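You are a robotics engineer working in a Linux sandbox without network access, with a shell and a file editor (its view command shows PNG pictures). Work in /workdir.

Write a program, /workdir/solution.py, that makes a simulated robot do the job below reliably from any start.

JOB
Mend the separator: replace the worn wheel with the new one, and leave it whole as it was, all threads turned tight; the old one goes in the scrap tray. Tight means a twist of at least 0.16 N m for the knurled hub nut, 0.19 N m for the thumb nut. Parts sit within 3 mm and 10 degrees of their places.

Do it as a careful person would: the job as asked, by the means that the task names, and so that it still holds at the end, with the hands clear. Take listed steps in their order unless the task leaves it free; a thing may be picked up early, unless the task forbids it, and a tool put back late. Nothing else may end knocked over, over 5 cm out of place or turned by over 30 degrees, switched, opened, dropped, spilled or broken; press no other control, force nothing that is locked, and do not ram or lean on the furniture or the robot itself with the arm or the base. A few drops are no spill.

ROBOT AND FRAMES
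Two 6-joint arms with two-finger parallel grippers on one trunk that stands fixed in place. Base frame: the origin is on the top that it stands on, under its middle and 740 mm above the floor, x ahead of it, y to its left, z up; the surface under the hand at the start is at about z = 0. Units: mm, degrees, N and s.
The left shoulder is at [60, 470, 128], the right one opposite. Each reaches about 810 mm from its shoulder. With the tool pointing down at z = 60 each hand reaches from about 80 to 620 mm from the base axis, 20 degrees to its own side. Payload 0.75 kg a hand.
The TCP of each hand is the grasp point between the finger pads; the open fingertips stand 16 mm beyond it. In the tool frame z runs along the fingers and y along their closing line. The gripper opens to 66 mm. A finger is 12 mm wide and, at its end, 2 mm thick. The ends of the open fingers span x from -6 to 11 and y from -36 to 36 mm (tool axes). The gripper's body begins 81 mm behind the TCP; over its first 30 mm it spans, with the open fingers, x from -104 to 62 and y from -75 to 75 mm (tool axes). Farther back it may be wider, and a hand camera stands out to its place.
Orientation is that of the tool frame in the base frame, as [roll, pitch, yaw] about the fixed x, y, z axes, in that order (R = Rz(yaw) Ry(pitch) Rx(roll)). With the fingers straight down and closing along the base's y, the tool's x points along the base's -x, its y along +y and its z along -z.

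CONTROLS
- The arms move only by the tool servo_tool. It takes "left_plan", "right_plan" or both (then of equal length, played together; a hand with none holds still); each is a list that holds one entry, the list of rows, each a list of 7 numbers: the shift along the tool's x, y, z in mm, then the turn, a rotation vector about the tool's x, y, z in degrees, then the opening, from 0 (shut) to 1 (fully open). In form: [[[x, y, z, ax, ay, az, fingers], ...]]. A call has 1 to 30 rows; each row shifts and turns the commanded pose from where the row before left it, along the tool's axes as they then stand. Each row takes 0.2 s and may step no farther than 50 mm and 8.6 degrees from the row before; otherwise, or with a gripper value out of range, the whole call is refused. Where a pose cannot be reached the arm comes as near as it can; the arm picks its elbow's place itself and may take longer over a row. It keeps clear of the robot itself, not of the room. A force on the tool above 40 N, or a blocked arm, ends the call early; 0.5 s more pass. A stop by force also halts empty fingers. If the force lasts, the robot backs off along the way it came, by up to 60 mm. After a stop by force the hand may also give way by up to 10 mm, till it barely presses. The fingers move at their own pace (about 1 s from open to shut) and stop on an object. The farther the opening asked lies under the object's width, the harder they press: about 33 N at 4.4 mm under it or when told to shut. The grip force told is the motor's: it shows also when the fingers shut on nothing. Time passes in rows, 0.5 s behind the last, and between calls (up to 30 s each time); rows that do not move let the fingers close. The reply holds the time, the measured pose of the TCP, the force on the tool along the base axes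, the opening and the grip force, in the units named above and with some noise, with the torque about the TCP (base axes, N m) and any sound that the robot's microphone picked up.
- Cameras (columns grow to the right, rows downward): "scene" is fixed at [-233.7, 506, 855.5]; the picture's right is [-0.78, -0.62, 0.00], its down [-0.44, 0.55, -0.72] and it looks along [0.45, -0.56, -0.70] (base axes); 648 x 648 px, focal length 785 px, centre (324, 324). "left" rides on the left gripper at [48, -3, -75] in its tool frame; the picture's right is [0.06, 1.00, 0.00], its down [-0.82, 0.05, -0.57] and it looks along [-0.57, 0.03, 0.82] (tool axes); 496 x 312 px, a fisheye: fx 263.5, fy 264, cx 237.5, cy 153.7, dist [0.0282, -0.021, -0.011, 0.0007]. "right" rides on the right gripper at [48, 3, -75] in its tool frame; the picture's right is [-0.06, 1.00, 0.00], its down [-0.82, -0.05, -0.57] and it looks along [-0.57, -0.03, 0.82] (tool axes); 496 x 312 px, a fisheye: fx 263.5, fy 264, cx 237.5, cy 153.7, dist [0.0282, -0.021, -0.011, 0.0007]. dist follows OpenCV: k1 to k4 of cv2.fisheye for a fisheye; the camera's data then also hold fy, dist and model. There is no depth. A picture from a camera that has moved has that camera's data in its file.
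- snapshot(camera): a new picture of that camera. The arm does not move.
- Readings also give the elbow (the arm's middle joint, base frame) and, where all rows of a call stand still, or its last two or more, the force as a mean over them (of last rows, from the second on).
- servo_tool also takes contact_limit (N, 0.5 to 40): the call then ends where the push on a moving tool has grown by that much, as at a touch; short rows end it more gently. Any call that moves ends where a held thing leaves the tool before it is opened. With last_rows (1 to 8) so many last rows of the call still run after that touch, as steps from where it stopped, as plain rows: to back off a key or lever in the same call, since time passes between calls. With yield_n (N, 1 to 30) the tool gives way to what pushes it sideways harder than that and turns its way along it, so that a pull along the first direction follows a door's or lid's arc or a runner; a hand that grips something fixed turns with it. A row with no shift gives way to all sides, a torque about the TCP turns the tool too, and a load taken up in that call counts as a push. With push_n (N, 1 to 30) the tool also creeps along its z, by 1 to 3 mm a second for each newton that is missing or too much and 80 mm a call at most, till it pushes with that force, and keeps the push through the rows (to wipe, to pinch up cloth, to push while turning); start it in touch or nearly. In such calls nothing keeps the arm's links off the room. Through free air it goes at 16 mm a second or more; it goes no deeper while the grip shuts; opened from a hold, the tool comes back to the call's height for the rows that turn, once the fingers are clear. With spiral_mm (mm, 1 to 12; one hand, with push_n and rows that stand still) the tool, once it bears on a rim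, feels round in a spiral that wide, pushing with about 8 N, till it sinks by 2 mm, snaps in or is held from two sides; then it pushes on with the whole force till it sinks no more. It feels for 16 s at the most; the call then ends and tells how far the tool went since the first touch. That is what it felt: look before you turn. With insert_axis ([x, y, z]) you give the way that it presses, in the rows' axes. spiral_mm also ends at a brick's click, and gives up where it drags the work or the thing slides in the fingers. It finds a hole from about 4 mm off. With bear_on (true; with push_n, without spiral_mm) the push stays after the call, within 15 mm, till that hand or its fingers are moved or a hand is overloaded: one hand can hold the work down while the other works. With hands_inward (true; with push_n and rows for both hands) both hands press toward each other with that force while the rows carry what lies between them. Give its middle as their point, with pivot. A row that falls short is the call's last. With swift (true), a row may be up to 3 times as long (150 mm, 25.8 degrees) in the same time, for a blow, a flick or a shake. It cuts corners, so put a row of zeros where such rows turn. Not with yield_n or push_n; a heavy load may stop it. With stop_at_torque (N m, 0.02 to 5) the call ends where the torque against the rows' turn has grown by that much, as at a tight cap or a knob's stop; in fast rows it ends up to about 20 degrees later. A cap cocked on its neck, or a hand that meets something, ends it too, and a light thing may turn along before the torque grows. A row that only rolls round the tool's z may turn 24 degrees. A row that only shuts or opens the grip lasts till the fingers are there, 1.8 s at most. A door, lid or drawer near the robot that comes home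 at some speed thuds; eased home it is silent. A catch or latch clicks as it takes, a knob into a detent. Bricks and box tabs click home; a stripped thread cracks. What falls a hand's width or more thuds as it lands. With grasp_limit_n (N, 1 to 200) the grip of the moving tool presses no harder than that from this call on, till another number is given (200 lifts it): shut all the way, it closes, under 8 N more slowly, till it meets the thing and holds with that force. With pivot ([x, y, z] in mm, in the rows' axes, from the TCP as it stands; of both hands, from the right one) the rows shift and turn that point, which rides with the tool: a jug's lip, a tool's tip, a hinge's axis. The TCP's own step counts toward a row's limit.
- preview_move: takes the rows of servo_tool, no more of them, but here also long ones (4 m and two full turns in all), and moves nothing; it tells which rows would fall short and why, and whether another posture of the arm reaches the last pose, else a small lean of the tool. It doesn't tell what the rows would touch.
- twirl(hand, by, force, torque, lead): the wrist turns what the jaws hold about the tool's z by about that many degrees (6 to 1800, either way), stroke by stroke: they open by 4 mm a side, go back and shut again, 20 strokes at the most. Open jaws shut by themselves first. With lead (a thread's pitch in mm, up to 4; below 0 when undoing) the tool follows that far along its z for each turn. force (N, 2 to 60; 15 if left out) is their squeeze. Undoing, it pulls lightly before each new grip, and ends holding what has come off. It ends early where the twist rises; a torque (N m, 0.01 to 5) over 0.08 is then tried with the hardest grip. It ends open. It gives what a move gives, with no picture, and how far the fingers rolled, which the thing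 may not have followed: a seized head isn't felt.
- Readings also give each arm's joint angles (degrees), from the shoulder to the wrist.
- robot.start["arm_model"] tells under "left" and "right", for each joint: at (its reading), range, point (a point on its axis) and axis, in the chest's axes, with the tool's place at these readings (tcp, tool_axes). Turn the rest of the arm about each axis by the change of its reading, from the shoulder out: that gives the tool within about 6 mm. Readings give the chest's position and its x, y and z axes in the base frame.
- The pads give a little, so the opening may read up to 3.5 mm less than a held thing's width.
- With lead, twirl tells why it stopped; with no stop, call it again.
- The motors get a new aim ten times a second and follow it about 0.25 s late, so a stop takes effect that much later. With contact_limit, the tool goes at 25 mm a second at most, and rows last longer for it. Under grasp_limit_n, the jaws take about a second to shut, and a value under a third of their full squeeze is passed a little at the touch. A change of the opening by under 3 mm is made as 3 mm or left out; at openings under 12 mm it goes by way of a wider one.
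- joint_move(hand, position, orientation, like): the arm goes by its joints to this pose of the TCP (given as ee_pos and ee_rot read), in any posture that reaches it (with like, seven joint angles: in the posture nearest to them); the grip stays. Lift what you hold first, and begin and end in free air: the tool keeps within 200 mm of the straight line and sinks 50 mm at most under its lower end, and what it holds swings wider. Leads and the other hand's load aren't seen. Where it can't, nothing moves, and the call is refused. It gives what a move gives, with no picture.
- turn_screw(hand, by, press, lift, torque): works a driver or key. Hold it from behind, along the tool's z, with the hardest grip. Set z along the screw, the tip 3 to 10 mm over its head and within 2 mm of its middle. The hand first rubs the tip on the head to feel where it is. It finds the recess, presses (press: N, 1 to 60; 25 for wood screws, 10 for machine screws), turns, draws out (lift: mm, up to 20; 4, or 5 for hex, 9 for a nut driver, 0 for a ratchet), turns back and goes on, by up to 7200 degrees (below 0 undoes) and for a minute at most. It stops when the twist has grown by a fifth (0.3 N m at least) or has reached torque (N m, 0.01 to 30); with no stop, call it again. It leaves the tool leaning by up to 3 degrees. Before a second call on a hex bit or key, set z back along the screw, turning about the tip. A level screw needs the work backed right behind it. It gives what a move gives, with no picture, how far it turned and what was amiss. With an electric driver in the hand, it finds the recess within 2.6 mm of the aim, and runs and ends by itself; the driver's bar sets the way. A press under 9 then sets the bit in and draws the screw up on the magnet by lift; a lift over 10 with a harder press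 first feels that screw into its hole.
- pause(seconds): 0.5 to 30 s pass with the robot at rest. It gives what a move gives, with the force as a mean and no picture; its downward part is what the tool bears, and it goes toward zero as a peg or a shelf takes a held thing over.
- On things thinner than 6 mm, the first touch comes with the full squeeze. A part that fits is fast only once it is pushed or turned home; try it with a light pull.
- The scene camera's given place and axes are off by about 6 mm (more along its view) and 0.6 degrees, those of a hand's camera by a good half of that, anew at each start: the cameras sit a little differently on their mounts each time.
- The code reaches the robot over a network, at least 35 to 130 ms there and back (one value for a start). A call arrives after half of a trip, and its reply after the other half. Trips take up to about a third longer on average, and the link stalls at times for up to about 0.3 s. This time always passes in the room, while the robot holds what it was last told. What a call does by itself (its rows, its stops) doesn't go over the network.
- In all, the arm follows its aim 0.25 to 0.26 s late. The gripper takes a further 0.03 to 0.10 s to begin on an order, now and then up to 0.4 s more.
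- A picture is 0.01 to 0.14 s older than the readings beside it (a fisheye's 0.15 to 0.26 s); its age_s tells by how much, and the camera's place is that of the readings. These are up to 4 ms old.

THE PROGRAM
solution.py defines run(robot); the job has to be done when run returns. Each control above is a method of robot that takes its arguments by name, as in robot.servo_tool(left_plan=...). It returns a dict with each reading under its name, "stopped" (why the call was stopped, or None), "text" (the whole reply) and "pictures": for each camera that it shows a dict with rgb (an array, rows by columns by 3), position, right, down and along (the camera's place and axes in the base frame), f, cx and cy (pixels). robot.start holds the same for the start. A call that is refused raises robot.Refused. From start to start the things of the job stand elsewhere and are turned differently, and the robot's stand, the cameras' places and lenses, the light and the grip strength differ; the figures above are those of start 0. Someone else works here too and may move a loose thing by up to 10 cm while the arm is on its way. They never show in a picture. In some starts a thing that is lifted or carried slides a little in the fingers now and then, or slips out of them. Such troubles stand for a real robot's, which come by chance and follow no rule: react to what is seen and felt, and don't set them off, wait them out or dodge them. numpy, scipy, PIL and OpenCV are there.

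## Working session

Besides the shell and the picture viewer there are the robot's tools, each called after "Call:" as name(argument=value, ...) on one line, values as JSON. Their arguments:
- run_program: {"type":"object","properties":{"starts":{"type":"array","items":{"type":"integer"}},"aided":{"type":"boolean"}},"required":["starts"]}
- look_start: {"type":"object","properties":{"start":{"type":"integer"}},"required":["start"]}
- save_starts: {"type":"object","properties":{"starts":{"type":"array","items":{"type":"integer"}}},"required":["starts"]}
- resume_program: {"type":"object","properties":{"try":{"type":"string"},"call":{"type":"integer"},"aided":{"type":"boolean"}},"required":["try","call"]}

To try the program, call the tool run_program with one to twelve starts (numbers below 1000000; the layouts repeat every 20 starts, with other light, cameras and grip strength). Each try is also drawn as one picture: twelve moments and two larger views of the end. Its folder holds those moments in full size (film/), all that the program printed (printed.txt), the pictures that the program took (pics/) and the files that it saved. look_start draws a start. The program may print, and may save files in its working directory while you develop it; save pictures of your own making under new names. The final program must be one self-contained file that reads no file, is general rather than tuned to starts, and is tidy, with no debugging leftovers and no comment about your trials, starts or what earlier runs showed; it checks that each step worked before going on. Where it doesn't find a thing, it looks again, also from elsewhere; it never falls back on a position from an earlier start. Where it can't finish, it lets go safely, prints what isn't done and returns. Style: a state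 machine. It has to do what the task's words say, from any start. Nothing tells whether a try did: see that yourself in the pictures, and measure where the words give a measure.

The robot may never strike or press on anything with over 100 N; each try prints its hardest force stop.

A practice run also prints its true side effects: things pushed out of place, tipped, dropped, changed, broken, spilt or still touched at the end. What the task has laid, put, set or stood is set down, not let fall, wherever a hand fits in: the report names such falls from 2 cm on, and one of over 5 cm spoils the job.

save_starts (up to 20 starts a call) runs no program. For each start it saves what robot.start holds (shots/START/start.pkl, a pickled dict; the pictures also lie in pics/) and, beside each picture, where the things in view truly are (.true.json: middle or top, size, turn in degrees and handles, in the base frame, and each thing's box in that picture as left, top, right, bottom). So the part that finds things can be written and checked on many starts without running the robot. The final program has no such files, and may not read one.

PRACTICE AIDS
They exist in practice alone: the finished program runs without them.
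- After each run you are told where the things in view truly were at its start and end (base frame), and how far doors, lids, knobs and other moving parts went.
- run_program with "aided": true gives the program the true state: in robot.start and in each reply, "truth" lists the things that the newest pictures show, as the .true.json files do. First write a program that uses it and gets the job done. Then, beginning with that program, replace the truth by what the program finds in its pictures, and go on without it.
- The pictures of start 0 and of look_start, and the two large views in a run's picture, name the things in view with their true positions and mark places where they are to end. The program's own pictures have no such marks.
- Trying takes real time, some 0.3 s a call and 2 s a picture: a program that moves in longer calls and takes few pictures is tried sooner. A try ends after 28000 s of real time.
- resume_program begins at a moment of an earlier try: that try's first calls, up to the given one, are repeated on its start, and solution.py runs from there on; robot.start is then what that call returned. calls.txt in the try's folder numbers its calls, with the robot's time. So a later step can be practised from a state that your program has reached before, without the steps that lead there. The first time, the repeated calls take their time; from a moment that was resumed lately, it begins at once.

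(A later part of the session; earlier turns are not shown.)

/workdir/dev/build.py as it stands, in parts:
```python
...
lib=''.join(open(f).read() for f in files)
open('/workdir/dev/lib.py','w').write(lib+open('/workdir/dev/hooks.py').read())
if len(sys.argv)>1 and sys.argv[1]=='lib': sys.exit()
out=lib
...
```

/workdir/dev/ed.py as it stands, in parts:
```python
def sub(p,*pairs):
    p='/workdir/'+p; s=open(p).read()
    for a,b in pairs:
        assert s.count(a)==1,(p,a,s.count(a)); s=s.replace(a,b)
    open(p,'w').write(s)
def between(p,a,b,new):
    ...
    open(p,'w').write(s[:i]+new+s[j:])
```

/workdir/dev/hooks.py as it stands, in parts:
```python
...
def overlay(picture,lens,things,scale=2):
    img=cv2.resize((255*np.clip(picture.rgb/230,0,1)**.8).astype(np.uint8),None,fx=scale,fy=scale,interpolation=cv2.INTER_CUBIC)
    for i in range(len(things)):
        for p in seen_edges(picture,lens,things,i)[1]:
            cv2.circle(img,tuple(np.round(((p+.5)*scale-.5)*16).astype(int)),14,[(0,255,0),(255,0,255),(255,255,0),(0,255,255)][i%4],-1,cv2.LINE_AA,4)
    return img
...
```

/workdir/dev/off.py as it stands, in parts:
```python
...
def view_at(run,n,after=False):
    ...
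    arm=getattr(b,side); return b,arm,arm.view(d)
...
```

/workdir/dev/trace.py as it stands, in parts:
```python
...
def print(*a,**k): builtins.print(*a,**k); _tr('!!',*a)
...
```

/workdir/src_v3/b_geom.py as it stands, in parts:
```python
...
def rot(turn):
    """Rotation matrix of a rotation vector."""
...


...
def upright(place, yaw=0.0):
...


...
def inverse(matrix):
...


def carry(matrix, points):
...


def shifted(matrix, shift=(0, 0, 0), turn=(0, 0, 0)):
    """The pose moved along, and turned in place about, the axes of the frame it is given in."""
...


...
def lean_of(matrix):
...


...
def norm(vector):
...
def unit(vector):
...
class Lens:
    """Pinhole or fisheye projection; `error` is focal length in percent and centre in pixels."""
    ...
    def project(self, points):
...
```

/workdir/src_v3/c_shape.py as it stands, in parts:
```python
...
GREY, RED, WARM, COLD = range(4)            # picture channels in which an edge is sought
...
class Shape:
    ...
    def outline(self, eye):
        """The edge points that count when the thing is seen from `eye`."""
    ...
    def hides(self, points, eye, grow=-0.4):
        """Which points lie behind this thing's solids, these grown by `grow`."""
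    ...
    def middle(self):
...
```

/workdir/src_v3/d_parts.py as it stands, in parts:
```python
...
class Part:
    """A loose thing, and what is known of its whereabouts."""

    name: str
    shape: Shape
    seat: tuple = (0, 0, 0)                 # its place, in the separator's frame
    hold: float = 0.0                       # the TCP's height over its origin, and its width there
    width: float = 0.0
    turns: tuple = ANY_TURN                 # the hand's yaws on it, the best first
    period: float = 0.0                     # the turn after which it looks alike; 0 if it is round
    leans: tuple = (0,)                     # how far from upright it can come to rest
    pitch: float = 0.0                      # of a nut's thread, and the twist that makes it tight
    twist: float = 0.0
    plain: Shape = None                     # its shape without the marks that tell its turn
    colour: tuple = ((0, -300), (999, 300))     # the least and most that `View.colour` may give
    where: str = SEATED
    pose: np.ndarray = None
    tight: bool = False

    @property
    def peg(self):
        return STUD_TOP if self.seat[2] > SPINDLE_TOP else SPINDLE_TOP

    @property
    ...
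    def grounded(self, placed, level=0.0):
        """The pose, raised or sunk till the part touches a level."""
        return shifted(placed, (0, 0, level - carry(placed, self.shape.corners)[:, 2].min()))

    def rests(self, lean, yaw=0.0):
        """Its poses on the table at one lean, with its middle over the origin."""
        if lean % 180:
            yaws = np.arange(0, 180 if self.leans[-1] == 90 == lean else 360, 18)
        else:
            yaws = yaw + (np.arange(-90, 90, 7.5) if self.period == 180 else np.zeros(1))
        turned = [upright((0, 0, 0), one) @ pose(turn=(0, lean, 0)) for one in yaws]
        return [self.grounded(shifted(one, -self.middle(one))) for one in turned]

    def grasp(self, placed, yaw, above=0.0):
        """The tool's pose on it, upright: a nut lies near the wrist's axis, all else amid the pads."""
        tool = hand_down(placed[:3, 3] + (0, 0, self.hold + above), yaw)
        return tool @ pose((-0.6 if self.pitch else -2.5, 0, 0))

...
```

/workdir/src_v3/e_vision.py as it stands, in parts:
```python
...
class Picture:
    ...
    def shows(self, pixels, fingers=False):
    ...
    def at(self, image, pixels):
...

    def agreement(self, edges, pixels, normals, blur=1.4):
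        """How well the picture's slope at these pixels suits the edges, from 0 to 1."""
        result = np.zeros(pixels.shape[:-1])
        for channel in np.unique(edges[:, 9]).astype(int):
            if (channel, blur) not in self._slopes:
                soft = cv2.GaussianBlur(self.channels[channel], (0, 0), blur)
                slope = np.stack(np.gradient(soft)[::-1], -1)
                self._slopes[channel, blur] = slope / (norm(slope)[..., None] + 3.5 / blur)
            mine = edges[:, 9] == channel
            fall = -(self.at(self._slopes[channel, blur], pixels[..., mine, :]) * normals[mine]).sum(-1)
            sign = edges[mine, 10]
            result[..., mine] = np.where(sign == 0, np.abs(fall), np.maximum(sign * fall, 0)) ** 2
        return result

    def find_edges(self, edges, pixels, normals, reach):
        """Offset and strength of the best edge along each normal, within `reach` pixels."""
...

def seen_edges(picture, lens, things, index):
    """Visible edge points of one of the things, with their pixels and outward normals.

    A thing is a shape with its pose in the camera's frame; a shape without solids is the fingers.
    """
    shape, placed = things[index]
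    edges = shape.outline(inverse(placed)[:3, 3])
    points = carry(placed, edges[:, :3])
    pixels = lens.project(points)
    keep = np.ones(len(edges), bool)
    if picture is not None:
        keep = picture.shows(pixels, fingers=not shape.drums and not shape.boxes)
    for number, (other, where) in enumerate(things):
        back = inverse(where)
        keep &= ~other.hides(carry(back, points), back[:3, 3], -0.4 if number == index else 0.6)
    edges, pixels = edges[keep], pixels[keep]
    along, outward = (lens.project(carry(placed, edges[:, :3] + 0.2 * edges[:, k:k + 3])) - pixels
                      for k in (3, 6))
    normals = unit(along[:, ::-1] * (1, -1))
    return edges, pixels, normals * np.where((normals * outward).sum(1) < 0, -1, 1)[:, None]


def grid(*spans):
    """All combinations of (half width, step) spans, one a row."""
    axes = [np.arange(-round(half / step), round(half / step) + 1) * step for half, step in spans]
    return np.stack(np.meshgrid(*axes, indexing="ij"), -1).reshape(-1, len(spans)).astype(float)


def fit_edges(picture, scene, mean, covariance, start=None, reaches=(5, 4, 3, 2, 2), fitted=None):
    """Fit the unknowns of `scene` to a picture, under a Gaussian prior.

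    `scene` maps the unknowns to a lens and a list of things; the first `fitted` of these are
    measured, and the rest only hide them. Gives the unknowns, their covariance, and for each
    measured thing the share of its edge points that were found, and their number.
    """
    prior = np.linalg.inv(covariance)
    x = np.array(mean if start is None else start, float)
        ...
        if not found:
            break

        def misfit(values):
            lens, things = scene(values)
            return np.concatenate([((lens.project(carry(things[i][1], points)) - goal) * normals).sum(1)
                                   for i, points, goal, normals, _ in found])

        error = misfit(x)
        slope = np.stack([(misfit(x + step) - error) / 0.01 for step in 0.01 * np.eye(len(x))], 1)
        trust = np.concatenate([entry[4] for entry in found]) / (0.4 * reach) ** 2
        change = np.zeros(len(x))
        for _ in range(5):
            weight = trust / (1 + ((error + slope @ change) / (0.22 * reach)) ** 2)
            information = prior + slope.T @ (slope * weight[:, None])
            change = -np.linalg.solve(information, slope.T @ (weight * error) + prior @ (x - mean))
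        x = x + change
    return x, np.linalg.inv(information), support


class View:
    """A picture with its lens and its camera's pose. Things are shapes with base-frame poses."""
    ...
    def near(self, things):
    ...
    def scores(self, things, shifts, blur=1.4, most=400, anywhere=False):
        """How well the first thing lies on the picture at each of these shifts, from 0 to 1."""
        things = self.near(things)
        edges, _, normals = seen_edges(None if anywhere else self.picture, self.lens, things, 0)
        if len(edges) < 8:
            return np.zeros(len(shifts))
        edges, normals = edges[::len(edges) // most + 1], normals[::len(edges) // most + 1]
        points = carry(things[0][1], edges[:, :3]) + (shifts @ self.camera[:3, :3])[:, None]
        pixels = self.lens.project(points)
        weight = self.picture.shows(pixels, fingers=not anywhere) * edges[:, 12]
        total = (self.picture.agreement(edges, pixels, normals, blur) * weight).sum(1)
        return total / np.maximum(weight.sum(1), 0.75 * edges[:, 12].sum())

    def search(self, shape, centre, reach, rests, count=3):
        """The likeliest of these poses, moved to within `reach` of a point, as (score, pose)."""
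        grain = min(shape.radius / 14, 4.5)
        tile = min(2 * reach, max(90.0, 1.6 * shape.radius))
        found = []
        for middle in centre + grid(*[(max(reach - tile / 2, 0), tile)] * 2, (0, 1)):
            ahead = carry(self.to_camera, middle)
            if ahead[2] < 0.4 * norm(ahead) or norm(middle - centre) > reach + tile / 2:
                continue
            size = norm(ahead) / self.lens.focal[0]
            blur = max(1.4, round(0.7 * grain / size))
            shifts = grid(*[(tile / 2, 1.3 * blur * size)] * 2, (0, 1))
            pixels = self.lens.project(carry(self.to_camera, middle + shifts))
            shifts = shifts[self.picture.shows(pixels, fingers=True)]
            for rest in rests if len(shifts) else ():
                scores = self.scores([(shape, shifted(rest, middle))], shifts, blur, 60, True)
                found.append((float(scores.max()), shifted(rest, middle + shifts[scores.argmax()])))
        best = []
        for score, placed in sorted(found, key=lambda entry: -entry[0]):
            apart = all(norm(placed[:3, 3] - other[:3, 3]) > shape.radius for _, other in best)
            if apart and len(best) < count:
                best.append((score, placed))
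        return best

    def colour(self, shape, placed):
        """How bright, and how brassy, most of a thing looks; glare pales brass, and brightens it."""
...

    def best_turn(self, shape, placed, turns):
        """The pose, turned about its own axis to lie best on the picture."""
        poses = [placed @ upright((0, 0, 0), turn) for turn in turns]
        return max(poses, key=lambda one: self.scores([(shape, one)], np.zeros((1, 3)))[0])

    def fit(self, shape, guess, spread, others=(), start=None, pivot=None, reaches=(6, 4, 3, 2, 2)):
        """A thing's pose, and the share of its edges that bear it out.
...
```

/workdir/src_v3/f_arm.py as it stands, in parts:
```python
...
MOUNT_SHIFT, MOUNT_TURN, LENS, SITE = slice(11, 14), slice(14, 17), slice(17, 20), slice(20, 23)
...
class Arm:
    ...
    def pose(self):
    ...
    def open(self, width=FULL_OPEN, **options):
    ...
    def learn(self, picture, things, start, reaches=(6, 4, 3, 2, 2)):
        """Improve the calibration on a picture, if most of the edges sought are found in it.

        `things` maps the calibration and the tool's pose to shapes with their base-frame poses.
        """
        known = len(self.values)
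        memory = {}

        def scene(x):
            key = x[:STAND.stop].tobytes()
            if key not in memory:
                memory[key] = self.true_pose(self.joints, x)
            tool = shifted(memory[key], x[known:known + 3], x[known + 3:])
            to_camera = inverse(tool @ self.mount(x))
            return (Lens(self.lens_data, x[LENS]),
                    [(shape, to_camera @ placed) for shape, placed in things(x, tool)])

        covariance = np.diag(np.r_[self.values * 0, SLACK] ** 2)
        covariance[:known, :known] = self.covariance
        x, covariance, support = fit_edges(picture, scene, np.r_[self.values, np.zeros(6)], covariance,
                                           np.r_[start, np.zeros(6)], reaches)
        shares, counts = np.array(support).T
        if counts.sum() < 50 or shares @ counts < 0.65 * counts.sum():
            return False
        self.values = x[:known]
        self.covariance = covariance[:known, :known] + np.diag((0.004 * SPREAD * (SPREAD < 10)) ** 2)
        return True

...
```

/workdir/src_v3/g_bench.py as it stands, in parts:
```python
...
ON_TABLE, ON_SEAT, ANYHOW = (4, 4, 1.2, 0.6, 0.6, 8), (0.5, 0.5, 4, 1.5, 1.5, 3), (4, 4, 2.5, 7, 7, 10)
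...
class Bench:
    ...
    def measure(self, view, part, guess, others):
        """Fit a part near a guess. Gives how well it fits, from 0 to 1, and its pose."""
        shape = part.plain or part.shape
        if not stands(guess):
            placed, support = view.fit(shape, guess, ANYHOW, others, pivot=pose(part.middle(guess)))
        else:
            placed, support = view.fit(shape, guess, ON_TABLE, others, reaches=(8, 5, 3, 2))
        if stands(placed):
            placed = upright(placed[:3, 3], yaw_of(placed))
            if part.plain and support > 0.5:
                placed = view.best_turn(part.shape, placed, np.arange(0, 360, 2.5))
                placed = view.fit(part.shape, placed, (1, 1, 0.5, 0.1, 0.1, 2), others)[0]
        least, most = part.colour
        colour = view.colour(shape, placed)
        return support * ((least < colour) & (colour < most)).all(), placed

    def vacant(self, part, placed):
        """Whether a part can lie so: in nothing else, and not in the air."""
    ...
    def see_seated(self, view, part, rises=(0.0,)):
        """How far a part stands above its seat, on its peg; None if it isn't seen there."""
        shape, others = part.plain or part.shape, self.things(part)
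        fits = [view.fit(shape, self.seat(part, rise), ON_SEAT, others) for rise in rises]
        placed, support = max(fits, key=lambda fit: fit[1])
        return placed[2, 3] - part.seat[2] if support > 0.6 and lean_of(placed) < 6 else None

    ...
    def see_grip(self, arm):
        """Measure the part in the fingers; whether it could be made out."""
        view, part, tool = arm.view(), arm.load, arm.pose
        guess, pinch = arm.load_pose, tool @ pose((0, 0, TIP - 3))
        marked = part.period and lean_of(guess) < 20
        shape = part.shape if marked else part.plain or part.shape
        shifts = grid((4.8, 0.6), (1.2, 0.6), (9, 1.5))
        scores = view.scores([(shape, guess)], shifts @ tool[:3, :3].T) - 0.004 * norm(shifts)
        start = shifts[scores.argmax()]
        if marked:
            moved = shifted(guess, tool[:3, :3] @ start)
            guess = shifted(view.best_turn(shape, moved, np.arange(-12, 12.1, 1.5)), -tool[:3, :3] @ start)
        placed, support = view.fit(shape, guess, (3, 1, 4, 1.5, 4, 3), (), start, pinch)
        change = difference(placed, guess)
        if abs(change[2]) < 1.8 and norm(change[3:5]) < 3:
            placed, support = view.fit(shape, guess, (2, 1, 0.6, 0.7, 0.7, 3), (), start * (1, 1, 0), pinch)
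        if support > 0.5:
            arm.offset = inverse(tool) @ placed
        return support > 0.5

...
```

```bash
cd /workdir && cat > /tmp/e1.py <<'E'
from ed import *
between('src/e_vision.py','def seen_edges(','def grid(','''def seen_edges(picture, lens, things):
    """Visible edge points of the first of the things, with their pixels and outward normals.

    A thing is a shape with its pose in the camera's frame; a shape without solids is the fingers.
    """
    shape, placed = things[0]
    edges = shape.outline(inverse(placed)[:3, 3])
    points = carry(placed, edges[:, :3])
    pixels = lens.project(points)
    keep = np.ones(len(edges), bool)
    if picture is not None:
        keep = picture.shows(pixels, fingers=not shape.drums and not shape.boxes)
    for number, (other, where) in enumerate(things):
        back = inverse(where)
        keep &= ~other.hides(carry(back, points), back[:3, 3], 0.6 if number else -0.4)
    edges, pixels = edges[keep], pixels[keep]
    along, outward = (lens.project(carry(placed, edges[:, :3] + 0.2 * edges[:, k:k + 3])) - pixels
                      for k in (3, 6))
    normals = unit(along[:, ::-1] * (1, -1))
    return edges, pixels, normals * np.where((normals * outward).sum(1) < 0, -1, 1)[:, None]


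''')
between('src/e_vision.py','def fit_edges(','        error = misfit(x)','''def fit_edges(scene, mean, covariance, start, reaches):
    """Fit the unknowns of `scene` to pictures, under a Gaussian prior.

    `scene` maps the unknowns to sights, each a picture, its lens, and things of which the first is
    measured and the rest only hide it. Gives the unknowns, their covariance, the share of the edge
    points that were found, and the number that were sought.
    """
    prior = np.linalg.inv(covariance)
    x, information = np.array(start, float), prior
    for reach in reaches:
        found, hits, count = [], 0.0, 0
        for index, (picture, lens, things) in enumerate(scene(x)):
            edges, pixels, normals = seen_edges(picture, lens, things)
            if len(edges):
                offset, strength = picture.find_edges(edges, pixels, normals, reach)
                weight = np.minimum(strength / 10, 1) * edges[:, 12]
                found.append((index, edges[:, :3], pixels + offset[:, None] * normals, normals, weight))
                hits += len(edges) * np.average((strength > 3) & (np.abs(offset) < 1.0), weights=edges[:, 12])
                count += len(edges)
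        if not found:
            break

        def misfit(values):
            sights = [(lens, things[0][1]) for _, lens, things in scene(values)]
            return np.concatenate([((sights[i][0].project(carry(sights[i][1], points)) - goal) * normals).sum(1)
                                   for i, points, goal, normals, _ in found])

''')
sub('src/e_vision.py',("    return x, np.linalg.inv(information), support\n","    return x, np.linalg.inv(information), hits / max(count, 1), count\n"),
("seen_edges(None if anywhere else self.picture, self.lens, things, 0)","seen_edges(None if anywhere else self.picture, self.lens, things)"))
between('src/e_vision.py','    def best_turn(',None,'''
def best_turn(views, shape, placed, turns):
    """The pose, turned about its own axis to lie best on the pictures."""
    poses = [placed @ upright((0, 0, 0), turn) for turn in turns]
    return max(poses, key=lambda one: sum(view.scores([(shape, one)], np.zeros((1, 3)))[0] for view in views))


def fit_pose(views, shape, guess, spread, others=(), start=(0, 0, 0), pivot=None, reaches=(6, 4, 3, 2, 2)):
    """A thing's pose in one view or several, and the share of its edges that bear it out.

    `spread` tells how far it may be shifted along, and turned about, the axes of the pose `pivot`,
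    which are otherwise those of the base at the guess. Views may disagree by about a millimetre.
    """
    pivot = pose(guess[:3, 3]) if pivot is None else pivot
    local, hiding = inverse(pivot) @ guess, [view.near(others) for view in views]
    spread = np.r_[spread, np.full(3 * len(views) - 3, 0.9)]

    def scene(x):
        placed, slacks = pivot @ pose(x[:3], x[3:6]) @ local, np.r_[0, 0, 0, x[6:]].reshape(-1, 3)
        return [(view.picture, view.lens, [(shape, view.to_camera @ shifted(placed, slack)), *rest])
                for view, slack, rest in zip(views, slacks, hiding)]

    x, _, share, count = fit_edges(scene, 0 * spread, np.diag(spread ** 2), np.r_[start, 0 * spread[3:]], reaches)
    whole = sum(len(seen_edges(None, lens, things[:1])[0]) for _, lens, things in scene(x))
    return pivot @ pose(x[:3], x[3:6]) @ local, share * min(1.0, count / (0.55 * whole + 1))
''')
sub('src/f_arm.py',('''            return (Lens(self.lens_data, x[LENS]),
                    [(shape, to_camera @ placed) for shape, placed in things(x, tool)])
''','''            lens = Lens(self.lens_data, x[LENS])
            seen = [(shape, to_camera @ placed) for shape, placed in things(x, tool)]
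            return [(picture, lens, seen[k:] + seen[:k]) for k in range(len(seen))]
'''),('''        x, covariance, support = fit_edges(picture, scene, np.r_[self.values, np.zeros(6)], covariance,
                                           np.r_[start, np.zeros(6)], reaches)
        shares, counts = np.array(support).T
        if counts.sum() < 50 or shares @ counts < 0.65 * counts.sum():
''','''        x, covariance, share, count = fit_edges(scene, np.r_[self.values, np.zeros(6)], covariance,
                                                np.r_[start, np.zeros(6)], reaches)
        if count < 50 or share < 0.65:
'''))
sub('src/g_bench.py',
("view.fit(shape, guess, ANYHOW, others, pivot=pose(part.middle(guess)))","fit_pose([view], shape, guess, ANYHOW, others, pivot=pose(part.middle(guess)))"),
("view.fit(shape, guess, ON_TABLE, others, reaches=(8, 5, 3, 2))","fit_pose([view], shape, guess, ON_TABLE, others, reaches=(8, 5, 3, 2))"),
("view.best_turn(part.shape, placed, np","best_turn([view], part.shape, placed, np"),
("view.fit(part.shape, placed, (1,","fit_pose([view], part.shape, placed, (1,"),
("[view.fit(shape, self.seat","[fit_pose([view], shape, self.seat"),
("view.best_turn(shape, moved,","best_turn([view], shape, moved,"),
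("view.fit(shape, guess, (3, 1, 4","fit_pose([view], shape, guess, (3, 1, 4"),
("view.fit(shape, guess, (2, 1, 0.6","fit_pose([view], shape, guess, (2, 1, 0.6"))
sub('dev/hooks.py',("seen_edges(picture,lens,things,i)[1]","seen_edges(picture,lens,things[i:]+things[:i])[1]"))
E
dev/py /tmp/e1.py && python3 dev/build.py lib && cat > /tmp/f1.py <<'E'
from off import *
import time,re,os
# list find episodes in traced runs
for d in sorted(glob.glob('/workdir/runs/01[2345]_start*')):
    run=os.path.basename(d); f=d+'/trace.txt' if os.path.exists(d+'/trace.txt') else d+'/printed.txt'
    ep={}
    for m in re.finditer(r'likely \[(\d+)\] (.*?) -> .*?\] (T\[.*)',open(f).read()):
        if m[2]!='scrap tray' and int(m[1])>20: ep.setdefault((m[2],m[3].strip()),[]).append(int(m[1]))
    for k,v in ep.items(): print(run,k,v[:12])
E
dev/py /tmp/f1.py
```

```text
012_start0 ('left thumb nut', 'T[181.,100.]z0y133t0 T[280.,8.]z117y126t0') [406, 408, 415, 417, 424, 426]
012_start1 ('right thumb nut', 'T[230.,179.]z0y179t0 T[342.,184.]z0y44t0') [395, 397]
012_start11 ('new wheel', 'T[379.,-141.]z0y-127t0') [25]
012_start13 ('new wheel', 'T[377.,-129.]z0y119t0') [25]
012_start16 ('hub nut', 'T[79.,-151.]z0y-75t0') [267, 269]
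012_start16 ('right thumb nut', 'T[110.,118.]z0y136t0 T[148.,179.]z0y91t0') [394, 396, 405, 407]
012_start16 ('right thumb nut', 'T[110.,118.]z0y136t0 T[148.,178.]z0y92t0') [416, 418]
012_start18 ('left thumb nut', 'T[228.,139.]z0y135t0 T[330.,8.]z117y91t0') [439, 441]
012_start18 ('left thumb nut', 'T[230.,138.]z0y91t0 T[330.,8.]z117y91t0') [456, 458]
012_start2 ('new wheel', 'T[168.,22.]z0y-56t0') [234, 236]
012_start2 ('hub nut', 'T[250.,160.]z0y69t0') [318, 320]
012_start2 ('left thumb nut', 'T[231.,99.]z0y136t0 T[330.,8.]z117y138t0') [494, 496, 503, 505, 513, 515]
012_start3 ('left thumb nut', 'T[230.,100.]z0y135t0 T[330.,8.]z117y153t0') [432, 434, 442, 444, 452, 454]
012_start5 ('right thumb nut', 'T[128.,137.]z0y135t0 T[184.,197.]z0y44t0') [383, 385, 395, 397]
013_start13 ('new wheel', 'T[377.,-129.]z0y119t0') [25]
014_start10 ('new wheel', 'T[333.,-132.]z0y-110t0') [26]
014_start12 ('new wheel', 'T[210.,102.]z0y55t0') [271, 273]
014_start12 ('spacer collar', 'T[235.,227.]z0y14t0') [296, 298]
014_start14 ('new wheel', 'T[212.,-142.]z0y-148t0') [31, 33]
014_start17 ('new wheel', 'T[337.,-144.]z0y-71t0') [25]
014_start17 ('new wheel', 'T[214.,61.]z0y68t0') [42, 44]
014_start17 ('new wheel', 'T[179.,96.]z0y155t0') [286, 288]
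014_start17 ('new wheel', 'T[214.,90.]z0y-171t0') [300, 302]
014_start19 ('new wheel', 'T[366.,-135.]z0y4t0') [24, 24, 37]
014_start19 ('spacer collar', 'T[374.,163.]z0y1t0') [274, 276]
014_start2 ('new wheel', 'T[134.,-60.]z0y-73t0') [213, 215]
014_start3 ('hub nut', 'T[284.,202.]z0y48t0') [271, 273]
014_start4 ('new wheel', 'T[315.,-177.]z0y-176t0') [26]
014_start4 ('hub nut', 'T[212.,-22.]z0y-90t0') [215, 217]
015_start20 ('new wheel', 'T[154.,-116.]z0y-180t0') [228, 230]
015_start20 ('spacer collar', 'T[184.,58.]z-5y93t90') [298, 300, 302]
015_start20 ('right thumb nut', 'T[162.,101.]z0y-135t0 T[197.,25.]z0y-64t180') [460, 462, 466, 468, 476, 478, 482, 484, 488, 490, 494, 496]
015_start21 ('new wheel', 'T[220.,54.]z0y-65t180') [243, 245]
015_start21 ('hub nut', 'T[194.,91.]z0y88t180') [418, 420]
015_start22 ('new wheel', 'T[146.,11.]z0y-48t0') [233, 235]
015_start22 ('wheel guard', 'T[215.,-22.]z0y-53t0') [370, 372, 374]
015_start22 ('wheel guard', 'T[214.,-22.]z0y-52t0') [391, 393]
015_start23 ('worn wheel', 'T[212.,76.]z-2y-109t11') [234, 236, 238, 240, 242, 244, 246, 248, 250, 252, 254, 256]
015_start24 ('new wheel', 'T[315.,-177.]z0y-176t0') [26]
015_start24 ('spacer collar', 'T[226.,71.]z0y-68t0') [331, 333]
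015_start24 ('hub nut', 'T[-3463.,3294.]z-745y-167t90') [378, 380, 382, 384, 386, 388, 390, 392, 394, 396, 398, 400]
015_start25 ('new wheel', 'T[203.,-90.]z0y112t0') [31, 33]
015_start25 ('new wheel', 'T[249.,91.]z38y71t138') [274, 276]
015_start26 ('new wheel', 'T[213.,62.]z0y106t0') [30, 32]
015_start26 ('spacer collar', 'T[312.,216.]z-5y-72t90') [285, 287, 289, 291]
015_start26 ('wheel guard', 'T[101.,71.]z0y-82t0') [418, 420, 422]
015_start26 ('left thumb nut', 'T[317.,115.]z111y-169t42 T[330.,8.]z117y131t0') [536, 538, 540, 542, 550, 552, 554, 556, 564, 566, 568, 570]
015_start27 ('worn wheel', 'T[294.,108.]z50y88t180') [227, 229, 233, 235, 239, 241, 243, 247, 249, 253, 255, 257]
015_start28 ('new wheel', 'T[277.,-84.]z0y-88t0') [41, 43]
015_start28 ('new wheel', 'T[144.,-68.]z0y64t180') [278, 280, 282, 284]
015_start28 ('right thumb nut', 'T[210.,162.]z0y-141t0 T[315.,19.]z117y165t0') [476, 478]
015_start33 ('new wheel', 'T[377.,-129.]z0y119t0') [25]
015_start33 ('spacer collar', 'T[192.,-26.]z0y-25t180') [279, 281, 283]
015_start33 ('wheel guard', 'T[78.,178.]z0y-91t0') [393, 395]
015_start35 ('right thumb nut', 'T[110.,43.]z0y-137t0 T[171.,-61.]z0y139t0') [401, 403]
015_start36 ('wheel guard', 'T[69.,61.]z0y-79t0') [367, 369, 371]
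```

```bash
cd /workdir && cat > /tmp/f2.py <<'E'
import re,glob,numpy as np
C={}
for f in glob.glob('/workdir/runs/01[345]_start*/trace.txt')+glob.glob('/workdir/runs/013_start*/printed.txt'):
    for l in open(f):
        m=re.match(r'\s+sight \[\d+\] \w+ (.*?) -> \[.*col\[([-\d.]+),([-\d.]+)\]$',l.strip('\n'))
        if m: C.setdefault(m[1].replace('left ','').replace('right ',''),[]).append((float(m[2]),float(m[3])))
for k,v in C.items():
    v=np.array(v); print(k,len(v),'grey',np.percentile(v[:,0],[0,5,50,95,100]).round(),'warm',np.percentile(v[:,1],[0,5,50,95,100]).round())
E
python3 /tmp/f2.py
```

```text
new wheel 87 grey [ 57.  63.  73.  93. 111.] warm [ 91.  98. 104. 109. 115.]
thumb nut 124 grey [21. 29. 47. 59. 62.] warm [ 6.  9. 14. 18. 19.]
wheel guard 58 grey [68. 70. 73. 79. 83.] warm [70. 77. 80. 84. 85.]
hub nut 57 grey [ 91.  93. 106. 148. 161.] warm [27. 28. 31. 42. 47.]
spacer collar 79 grey [ 42.  83.  96. 108. 110.] warm [-67. -66. -59. -41. -35.]
scrap tray 47 grey [36. 40. 61. 72. 72.] warm [10. 10. 14. 18. 19.]
worn wheel 47 grey [43. 45. 50. 53. 54.] warm [60. 63. 65. 67. 67.]
```

```bash
cd /workdir && cat > /tmp/f3.py <<'E'
from off import *
import time
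EP=[('015_start23','worn wheel',[238,240],(214.7,71.4,11),'t11'),('015_start23','worn wheel',[256,258],(214.7,71.4,11),'t11'),
('015_start27','worn wheel',[227,229],(300,108,60),'t180'),('015_start25','new wheel',[274,276],(250,90,70),'t138'),
('015_start26','left thumb nut',[536,538,542],(325,112,128),'t42'),
('015_start21','hub nut',[418,420],(372,63,70),'FALSE'),('015_start21','new wheel',[243,245],(216,51,11),'t180'),
('015_start20','spacer collar',[300,302],(184,58,12),'t90'),('015_start26','spacer collar',[289,291],(322,222,12),'t90'),
('015_start20','right thumb nut',[462,466],(197,25,8),'t180'),('014_start3','hub nut',[271,273],(284,202,8),'t0'),('014_start4','hub nut',[215,217],(208,-22,8),'t0'),
('015_start28','new wheel',[282,284],(144,-68,11),'t180'),('014_start12','new wheel',[271,273],(220,102,11),'t0')]
def rests(part,lean):
    count=1 if lean%180==0 else round(18*np.sin(np.radians(lean)))
    turned=[pose(turn=rot((0,0,way))@(0,lean,0)) for way in np.arange(count)*360/count]
    return [part.grounded(shifted(one,-part.middle(one))) for one in turned]
for run,name,ns,c,what in EP:
    V=[view_at(run,n) for n in ns]; b=V[0][0]; views=[v[2] for v in V if v[1]]
    part=[p for p in b.parts if p.name==name][0]; shape=part.shape if not part.plain else part.plain
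    t=time.time(); c=np.array(c,float)+(5,-5,0)
    size=max(norm(carry(v.to_camera,c)) for v in views)/263
    step=1.2+shape.radius/12; blur=round(max(1.4,step/size/1.3),0)
    shifts=grid((20,step),(20,step),(10,5)); found=[]
    for lean in np.arange(0,part.leans[-1]+1,22.5):
        for r in rests(part,lean):
            P=shifted(r,c-part.middle(r)); s=sum(v.scores([(shape,P)],shifts,blur,40,True) for v in views)/len(views)
            found.append((s.max(),shifted(P,shifts[s.argmax()])))
    found.sort(key=lambda e:-e[0]); t1=time.time()-t; out=[]
    for s,P in found[:8]:
        F,sup=fit_pose(views,shape,P,(4,4,4,12,12,10),b.things(part),pivot=pose(part.middle(P)),reaches=(7,5,4,3,2,2))
        out.append((sup,sum(v.scores([(shape,F),*b.things(part)],grid((1,1),(1,1),(0,1))).max() for v in views)/len(views),s,F))
    print(run,name,ns,len(views),what,f'blur {blur} t {t1:.1f}+{time.time()-t-t1:.1f}')
    for sup,s2,s,F in sorted(out,key=lambda e:-e[0]-e[1])[:4]: print(f'    sup {sup:.2f} fine {s2:.2f} coarse {s:.2f}',part.middle(F).round(1),f'lean {lean_of(F):.0f} low {carry(F,shape.corners)[:,2].min():.1f}',b.vacant(part,F))
E
dev/py /tmp/f3.py
```

```text
015_start23 worn wheel [238, 240] 2 t11 blur 3.0 t 2.7+1.4
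    sup 0.84 fine 0.48 coarse 0.43 [215.2  72.5  14.1] lean 11 low -2.0 True
    sup 0.83 fine 0.47 coarse 0.44 [215.1  72.5  14.4] lean 11 low -1.7 True
    sup 0.83 fine 0.47 coarse 0.46 [215.1  72.5  14.4] lean 11 low -1.7 True
    sup 0.58 fine 0.41 coarse 0.47 [211.7  74.1  15.1] lean 154 low -1.2 True
015_start23 worn wheel [256, 258] 2 t11 blur 2.0 t 2.7+1.4
    sup 0.86 fine 0.53 coarse 0.41 [215.8  73.   13.1] lean 12 low -3.3 True
    sup 0.83 fine 0.50 coarse 0.42 [215.1  72.8  14.3] lean 12 low -2.1 True
    sup 0.82 fine 0.50 coarse 0.43 [215.   72.8  14.6] lean 12 low -1.9 True
    sup 0.52 fine 0.42 coarse 0.38 [214.9  73.    2.7] lean 136 low -15.7 True
015_start27 worn wheel [227, 229] 2 t180 blur 3.0 t 2.7+1.2
    sup 0.65 fine 0.48 coarse 0.51 [302.2 108.   58.1] lean 171 low 45.0 True
    sup 0.65 fine 0.47 coarse 0.52 [301.4 108.8  58. ] lean 175 low 45.7 True
    sup 0.65 fine 0.48 coarse 0.54 [302.  108.5  57.9] lean 172 low 45.0 True
    sup 0.65 fine 0.48 coarse 0.52 [302.2 108.4  57.9] lean 171 low 44.8 True
015_start25 new wheel [274, 276] 2 t138 blur 3.0 t 2.6+1.4
    sup 0.83 fine 0.57 coarse 0.54 [250.9  86.4  66.6] lean 139 low 48.6 True
    sup 0.81 fine 0.57 coarse 0.54 [250.8  86.4  66.7] lean 139 low 48.7 True
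    sup 0.81 fine 0.57 coarse 0.44 [250.8  86.4  66.7] lean 139 low 48.9 True
    sup 0.79 fine 0.56 coarse 0.49 [250.1  86.2  68.1] lean 138 low 50.1 True
015_start26 left thumb nut [536, 538, 542] 3 t42 blur 2.0 t 7.2+1.5
    sup 0.95 fine 0.65 coarse 0.62 [326.9 122.1 127.2] lean 43 low 116.1 True
    sup 0.95 fine 0.64 coarse 0.50 [326.8 122.1 127.3] lean 42 low 116.1 True
    sup 0.95 fine 0.64 coarse 0.56 [326.9 122.1 127.3] lean 42 low 116.1 True
    sup 0.94 fine 0.64 coarse 0.60 [326.9 122.1 127.3] lean 43 low 116.1 True
015_start21 hub nut [418, 420] 2 FALSE blur 2.0 t 2.6+1.3
    sup 0.72 fine 0.35 coarse 0.32 [382.5  58.8  61.4] lean 94 low 46.9 False
    sup 0.56 fine 0.32 coarse 0.34 [371.5  65.2  59.1] lean 29 low 45.3 True
    sup 0.49 fine 0.32 coarse 0.38 [374.8  76.5  61.2] lean 59 low 44.9 True
    sup 0.50 fine 0.31 coarse 0.36 [374.   64.7  58.9] lean 43 low 43.5 True
015_start21 new wheel [243, 245] 2 t180 blur 3.0 t 2.8+1.4
    sup 0.78 fine 0.62 coarse 0.63 [217.4  52.    7.2] lean 172 low -5.8 True
    sup 0.76 fine 0.62 coarse 0.62 [217.   51.8   9.6] lean 171 low -3.6 True
    sup 0.75 fine 0.63 coarse 0.61 [215.4  51.2  11.7] lean 179 low 0.4 True
    sup 0.76 fine 0.62 coarse 0.65 [217.4  52.2   7.9] lean 170 low -5.6 True
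015_start20 spacer collar [300, 302] 2 t90 blur 1.0 t 3.3+1.3
    sup 0.66 fine 0.50 coarse 0.45 [186.9  59.4  10.2] lean 89 low -2.2 True
    sup 0.66 fine 0.50 coarse 0.45 [187.   59.4  10.2] lean 91 low -2.2 True
    sup 0.65 fine 0.50 coarse 0.33 [186.9  59.4  10.3] lean 91 low -1.9 True
    sup 0.65 fine 0.50 coarse 0.32 [186.8  59.3   9.6] lean 89 low -2.6 True
015_start26 spacer collar [289, 291] 1 t90 blur 2.0 t 1.5+0.7
    sup 0.72 fine 0.48 coarse 0.47 [319.5 223.6  12.7] lean 92 low 0.2 True
    sup 0.70 fine 0.49 coarse 0.49 [322.  223.9   5.7] lean 89 low -6.5 True
    sup 0.69 fine 0.49 coarse 0.50 [322.1 223.8   5.4] lean 91 low -6.7 True
    sup 0.49 fine 0.46 coarse 0.48 [323.7 224.7   0.9] lean 21 low -8.6 True
015_start20 right thumb nut [462, 466] 2 t180 blur 2.0 t 5.9+1.3
    sup 1.00 fine 0.64 coarse 0.58 [201.4  26.4  -0.8] lean 6 low -9.6 True
    sup 1.00 fine 0.64 coarse 0.61 [201.5  26.2  -0.9] lean 6 low -9.7 True
    sup 1.00 fine 0.64 coarse 0.61 [201.5  26.2  -0.9] lean 5 low -9.6 True
    sup 1.00 fine 0.63 coarse 0.60 [201.5  26.4  -0.9] lean 5 low -9.6 True
014_start3 hub nut [271, 273] 2 t0 blur 2.0 t 2.7+1.3
    sup 0.99 fine 0.69 coarse 0.62 [290.6 197.2   0.7] lean 19 low -11.5 True
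    sup 0.99 fine 0.69 coarse 0.60 [289.9 197.2   2.8] lean 19 low -9.3 True
    sup 0.98 fine 0.69 coarse 0.60 [290.2 197.1   1.1] lean 17 low -10.6 True
    sup 0.97 fine 0.68 coarse 0.67 [291.5 197.1  -3.4] lean 18 low -15.2 True
014_start4 hub nut [215, 217] 2 t0 blur 2.0 t 2.8+1.3
    sup 0.97 fine 0.63 coarse 0.61 [211.4 -22.2  -0.7] lean 17 low -12.3 True
    sup 0.95 fine 0.63 coarse 0.56 [211.1 -22.2   1.8] lean 19 low -10.2 True
    sup 0.95 fine 0.63 coarse 0.58 [211.3 -22.2  -0.6] lean 16 low -12.0 True
    sup 0.96 fine 0.59 coarse 0.55 [211.4 -21.   -0.6] lean 16 low -12.0 True
015_start28 new wheel [282, 284] 1 t180 blur 3.0 t 1.5+0.8
    sup 0.85 fine 0.61 coarse 0.65 [146.8 -72.7   7.7] lean 172 low -5.2 True
    sup 0.84 fine 0.61 coarse 0.59 [145.5 -72.8  10.1] lean 172 low -2.8 True
    sup 0.81 fine 0.61 coarse 0.63 [147.3 -72.4   6.6] lean 173 low -6.0 True
    sup 0.72 fine 0.61 coarse 0.64 [147.4 -70.6   9.1] lean 172 low -3.8 True
014_start12 new wheel [271, 273] 2 t0 blur 2.0 t 2.9+1.6
    sup 0.91 fine 0.63 coarse 0.64 [222.3 106.8   5.8] lean 2 low -6.0 True
    sup 0.83 fine 0.64 coarse 0.59 [220.7 106.5   0. ] lean 167 low -13.9 True
    sup 0.82 fine 0.64 coarse 0.66 [220.8 106.5  -0.3] lean 167 low -14.3 True
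    sup 0.82 fine 0.64 coarse 0.64 [220.6 106.5   0.4] lean 167 low -13.7 True
```

```bash
cd /workdir && python3 -c "import mujoco; print(mujoco.__version__)"; cat dev/plan_test.py
```

```text
3.10.0
from off import *
import time
W={0:(160,-38,-178),1:(105,2,92),2:(147,7,-55),3:(163,59,120),4:(315,-177,-176),5:(263,-109,111),6:(219,29,80),7:(199,147,-30),8:(277,-82,-87),9:(204,-112,33),10:(333,-132,-110),11:(379,-141,-127),12:(286,-115,164),13:(377,-129,119),14:(283,-118,-139),15:(243,193,-20),16:(156,-88,31),17:(337,-144,-71),18:(174,68,54),19:(366,-135,4)}
def put(arm,T):
    q=arm.joints
    for sh in np.linspace(0,1,9)[1:]:
        pass
    arm.joints=arm.solve(T,q)
def walk(b,arm,T):
    for one in [*b.route(arm,T),T]:
        here=arm.pose; d=difference(one,here)
        for sh in (.25,.5,.75,1): arm.joints=arm.solve(shifted(here,sh*d[:3],sh*d[3:]),arm.joints)
        assert ((arm.joints>arm.limits[:,0])&(arm.joints<arm.limits[:,1])).all(),('limit',arm.joints)
def carry_to(b,arm,p,tool,width):
    arm.opening=width+12; arm.grip=0; walk(b,arm,backed_off(tool)); walk(b,arm,tool)
    arm.load=p; arm.offset=inverse(tool)@p.pose; p.where=HELD; arm.opening=arm.span=width-2
    arm.joints=arm.solve(backed_off(tool,32),arm.joints)
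    pl,rest=b.free_spot(arm); T=pl@inverse(arm.offset); walk(b,arm,shifted(T,(0,0,22))); arm.load=None; arm.joints=arm.solve(backed_off(T),arm.joints); b.note(p,rest); return rest
for s,(x,y,yaw) in W.items():
    if len(sys.argv)>1 and str(s) not in sys.argv[1:]: continue
    X=230 if s in(5,15,16) else 280 if s in (0,13) else 330
    b=Bench(Fake(pickle.load(open(f'shots/{s}/start.pkl','rb'))))
    b.site=upright((X,60,0)); b.fixed+=[(b.base,b.site),(leaflet_shape(),b.site@pickle.load(open('/tmp/leaf.pkl','rb'))[s])]; b.tray.pose=upright((X+10,320,0)); b.tray.where=LOOSE
    for p in b.parts:
        if p.where==SEATED: p.pose=b.seat(p)
    t0=time.process_time()
    b.note(b.wheel,upright((x,y,0),yaw+90))
    msg=f'{s} {b.wheel.where}'
    try:
        if b.wheel.where==ASTRAY:
            arm,tool,width=b.rough_grasp(b.wheel); msg+=f' {arm.side[0]} t{tilt_of(tool)[1]:.0f}'
            rest=carry_to(b,arm,b.wheel,tool,width); msg+=f'->{(rest[:2,3]-(X,60)).astype(int)}{b.wheel.where[0]}'
            walk(b,arm,hand_down((arm.shoulder[0] + 240, 0.93 * arm.shoulder[1], 270)))
        arm=b.left
        for p in b.stack[::-1]:
            rest=carry_to(b,arm,p,p.grasp(p.pose,p.turns[0]),p.width); msg+=f' {(rest[:2,3]-(X,60)).round().astype(int)}{p.where[0]}'
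        b.worn.where=SCRAPPED; b.worn.pose=upright((X+10,320,4))
        for p in (b.wheel,*b.stack):
            tool=b.fitting_grasp(p,p.pose); arm.opening=p.width+16; walk(b,arm,backed_off(tool)); arm.joints=arm.solve(backed_off(tool,32),arm.joints)
            arm.load=p; arm.offset=inverse(tool)@p.pose; p.where=HELD; arm.opening=p.width; seat=b.seat(p)
            yw=0 if not p.pitch else arm.bearing(seat[:3,3])+WRIST_LIMIT-yaw_of(arm.pose)+yaw_of(arm.load_pose)
            walk(b,arm,upright((*seat[:2,3],p.peg+18),yw)@inverse(arm.offset)); arm.load=None; p.where=SEATED; p.pose=seat
        msg+=' ok'
    except (Trouble,AssertionError,TypeError) as e: msg+=' TROUBLE '+p.name+' '+str(e)
    print(msg,f'{time.process_time()-t0:.0f}s',flush=True)
```

```bash
cd /workdir && cat > /tmp/e2.py <<'E'
from ed import *
# parts: colours, rests
sub('src/d_parts.py',
("    colour: tuple = ((0, -300), (999, 300))     # the least and most that `View.colour` may give\n",""),
("    shape: Shape\n    seat: tuple","    shape: Shape\n    colour: tuple                           # the least and most of its brightness and its brassiness\n    seat: tuple"))
between('src/d_parts.py','    def rests(self','    def grasp(self','''    def rests(self, lean, yaws=range(-90, 90, 8)):
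        """Its poses on the table at one lean, with its middle over the origin; oblong ones at these yaws."""
        oblong = self.period == 180
        count = 1 if lean % 180 == 0 else 4 if oblong else round(20 * np.sin(np.radians(lean)))
        turned = [upright((0, 0, 0), yaw) @ pose(turn=rot((0, 0, way)) @ (0, lean, 0))
                  for yaw in (yaws if oblong else (0,)) for way in np.arange(count) * 360 / count]
        return [self.grounded(shifted(one, -self.middle(one))) for one in turned]

    def underside(self, placed):
        return carry(placed, self.shape.corners)[:, 2].min()

''')
sub('src/d_parts.py',("level - carry(placed, self.shape.corners)[:, 2].min()))","level - self.underside(placed)))"))
# vision
sub('src/e_vision.py',('''    def agreement(self''','''    def coloured(self, colour):
        """Where brightness and brassiness lie within these bounds; glare pales brass, and brightens it."""
        grey, warm = (cv2.GaussianBlur(self.channels[k], (0, 0), 1.5) for k in (GREY, WARM))
        return cv2.inRange(np.dstack([grey, warm + grey / 4]), *colour).astype(np.float32) / 255

    def agreement(self'''))
between('src/e_vision.py','    def search(self','def best_turn(','''    def search(self, part, centre, reach, rests, count=3):
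        """The likeliest of a part's poses, moved to within `reach` of a point, as (score, pose)."""
        shape, coloured = part.rough, self.picture.coloured(part.colour)
        grain = min(shape.radius / 14, 4.5)
        tile = min(2 * reach, max(90.0, 1.6 * shape.radius))
        found = []
        for middle in centre + grid(*[(max(reach - tile / 2, 0), tile)] * 2, (0, 1)):
            ahead = carry(self.to_camera, middle)
            if ahead[2] < 0.4 * norm(ahead) or norm(middle - centre) > reach + tile / 2:
                continue
            size = norm(ahead) / self.lens.focal[0]
            blur = max(1.4, round(0.7 * grain / size))
            shifts = grid(*[(tile / 2, 1.3 * blur * size)] * 2, (0, 1))
            pixels = self.lens.project(carry(self.to_camera, middle + shape.middle + shifts))
            share = self.picture.at(cv2.blur(coloured, (int(shape.radius / size) + 1,) * 2), pixels)
            shifts = shifts[self.picture.shows(pixels, fingers=True) & (share > 0.15)]
            for rest in rests if len(shifts) else ():
                scores = self.scores([(shape, shifted(rest, middle))], shifts, blur, 60, True)
                found.append((float(scores.max()), shifted(rest, middle + shifts[scores.argmax()])))
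        best = []
        for score, placed in sorted(found, key=lambda entry: -entry[0]):
            apart = all(norm(placed[:3, 3] - other[:3, 3]) > shape.radius for _, other in best)
            if apart and len(best) < count:
                best.append((score, placed))
        return best

    def coloured(self, part, placed):
        """For points within a part that the picture shows, whether they have the part's colour."""
        inside = part.shape.middle + 0.7 * (part.shape.corners - part.shape.middle)
        pixels = self.lens.project(carry(self.to_camera @ placed, inside))
        return self.picture.at(self.picture.coloured(part.colour), pixels[self.picture.shows(pixels)])


''')
E
dev/py /tmp/e2.py; grep -n "plain or\|\.plain" src/*.py
```

```text
src/g_bench.py:184:        shape = part.plain or part.shape
src/g_bench.py:191:            if part.plain and support > 0.5:
src/g_bench.py:210:        for _, guess in view.search(part.plain or part.shape, middle, reach, rests):
src/g_bench.py:228:                for score, guess in view.search(part.plain or part.shape, middle, span, part.rests(lean)):
src/g_bench.py:255:        shape, others = part.plain or part.shape, self.things(part)
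src/g_bench.py:273:        shape = part.shape if marked else part.plain or part.shape
```

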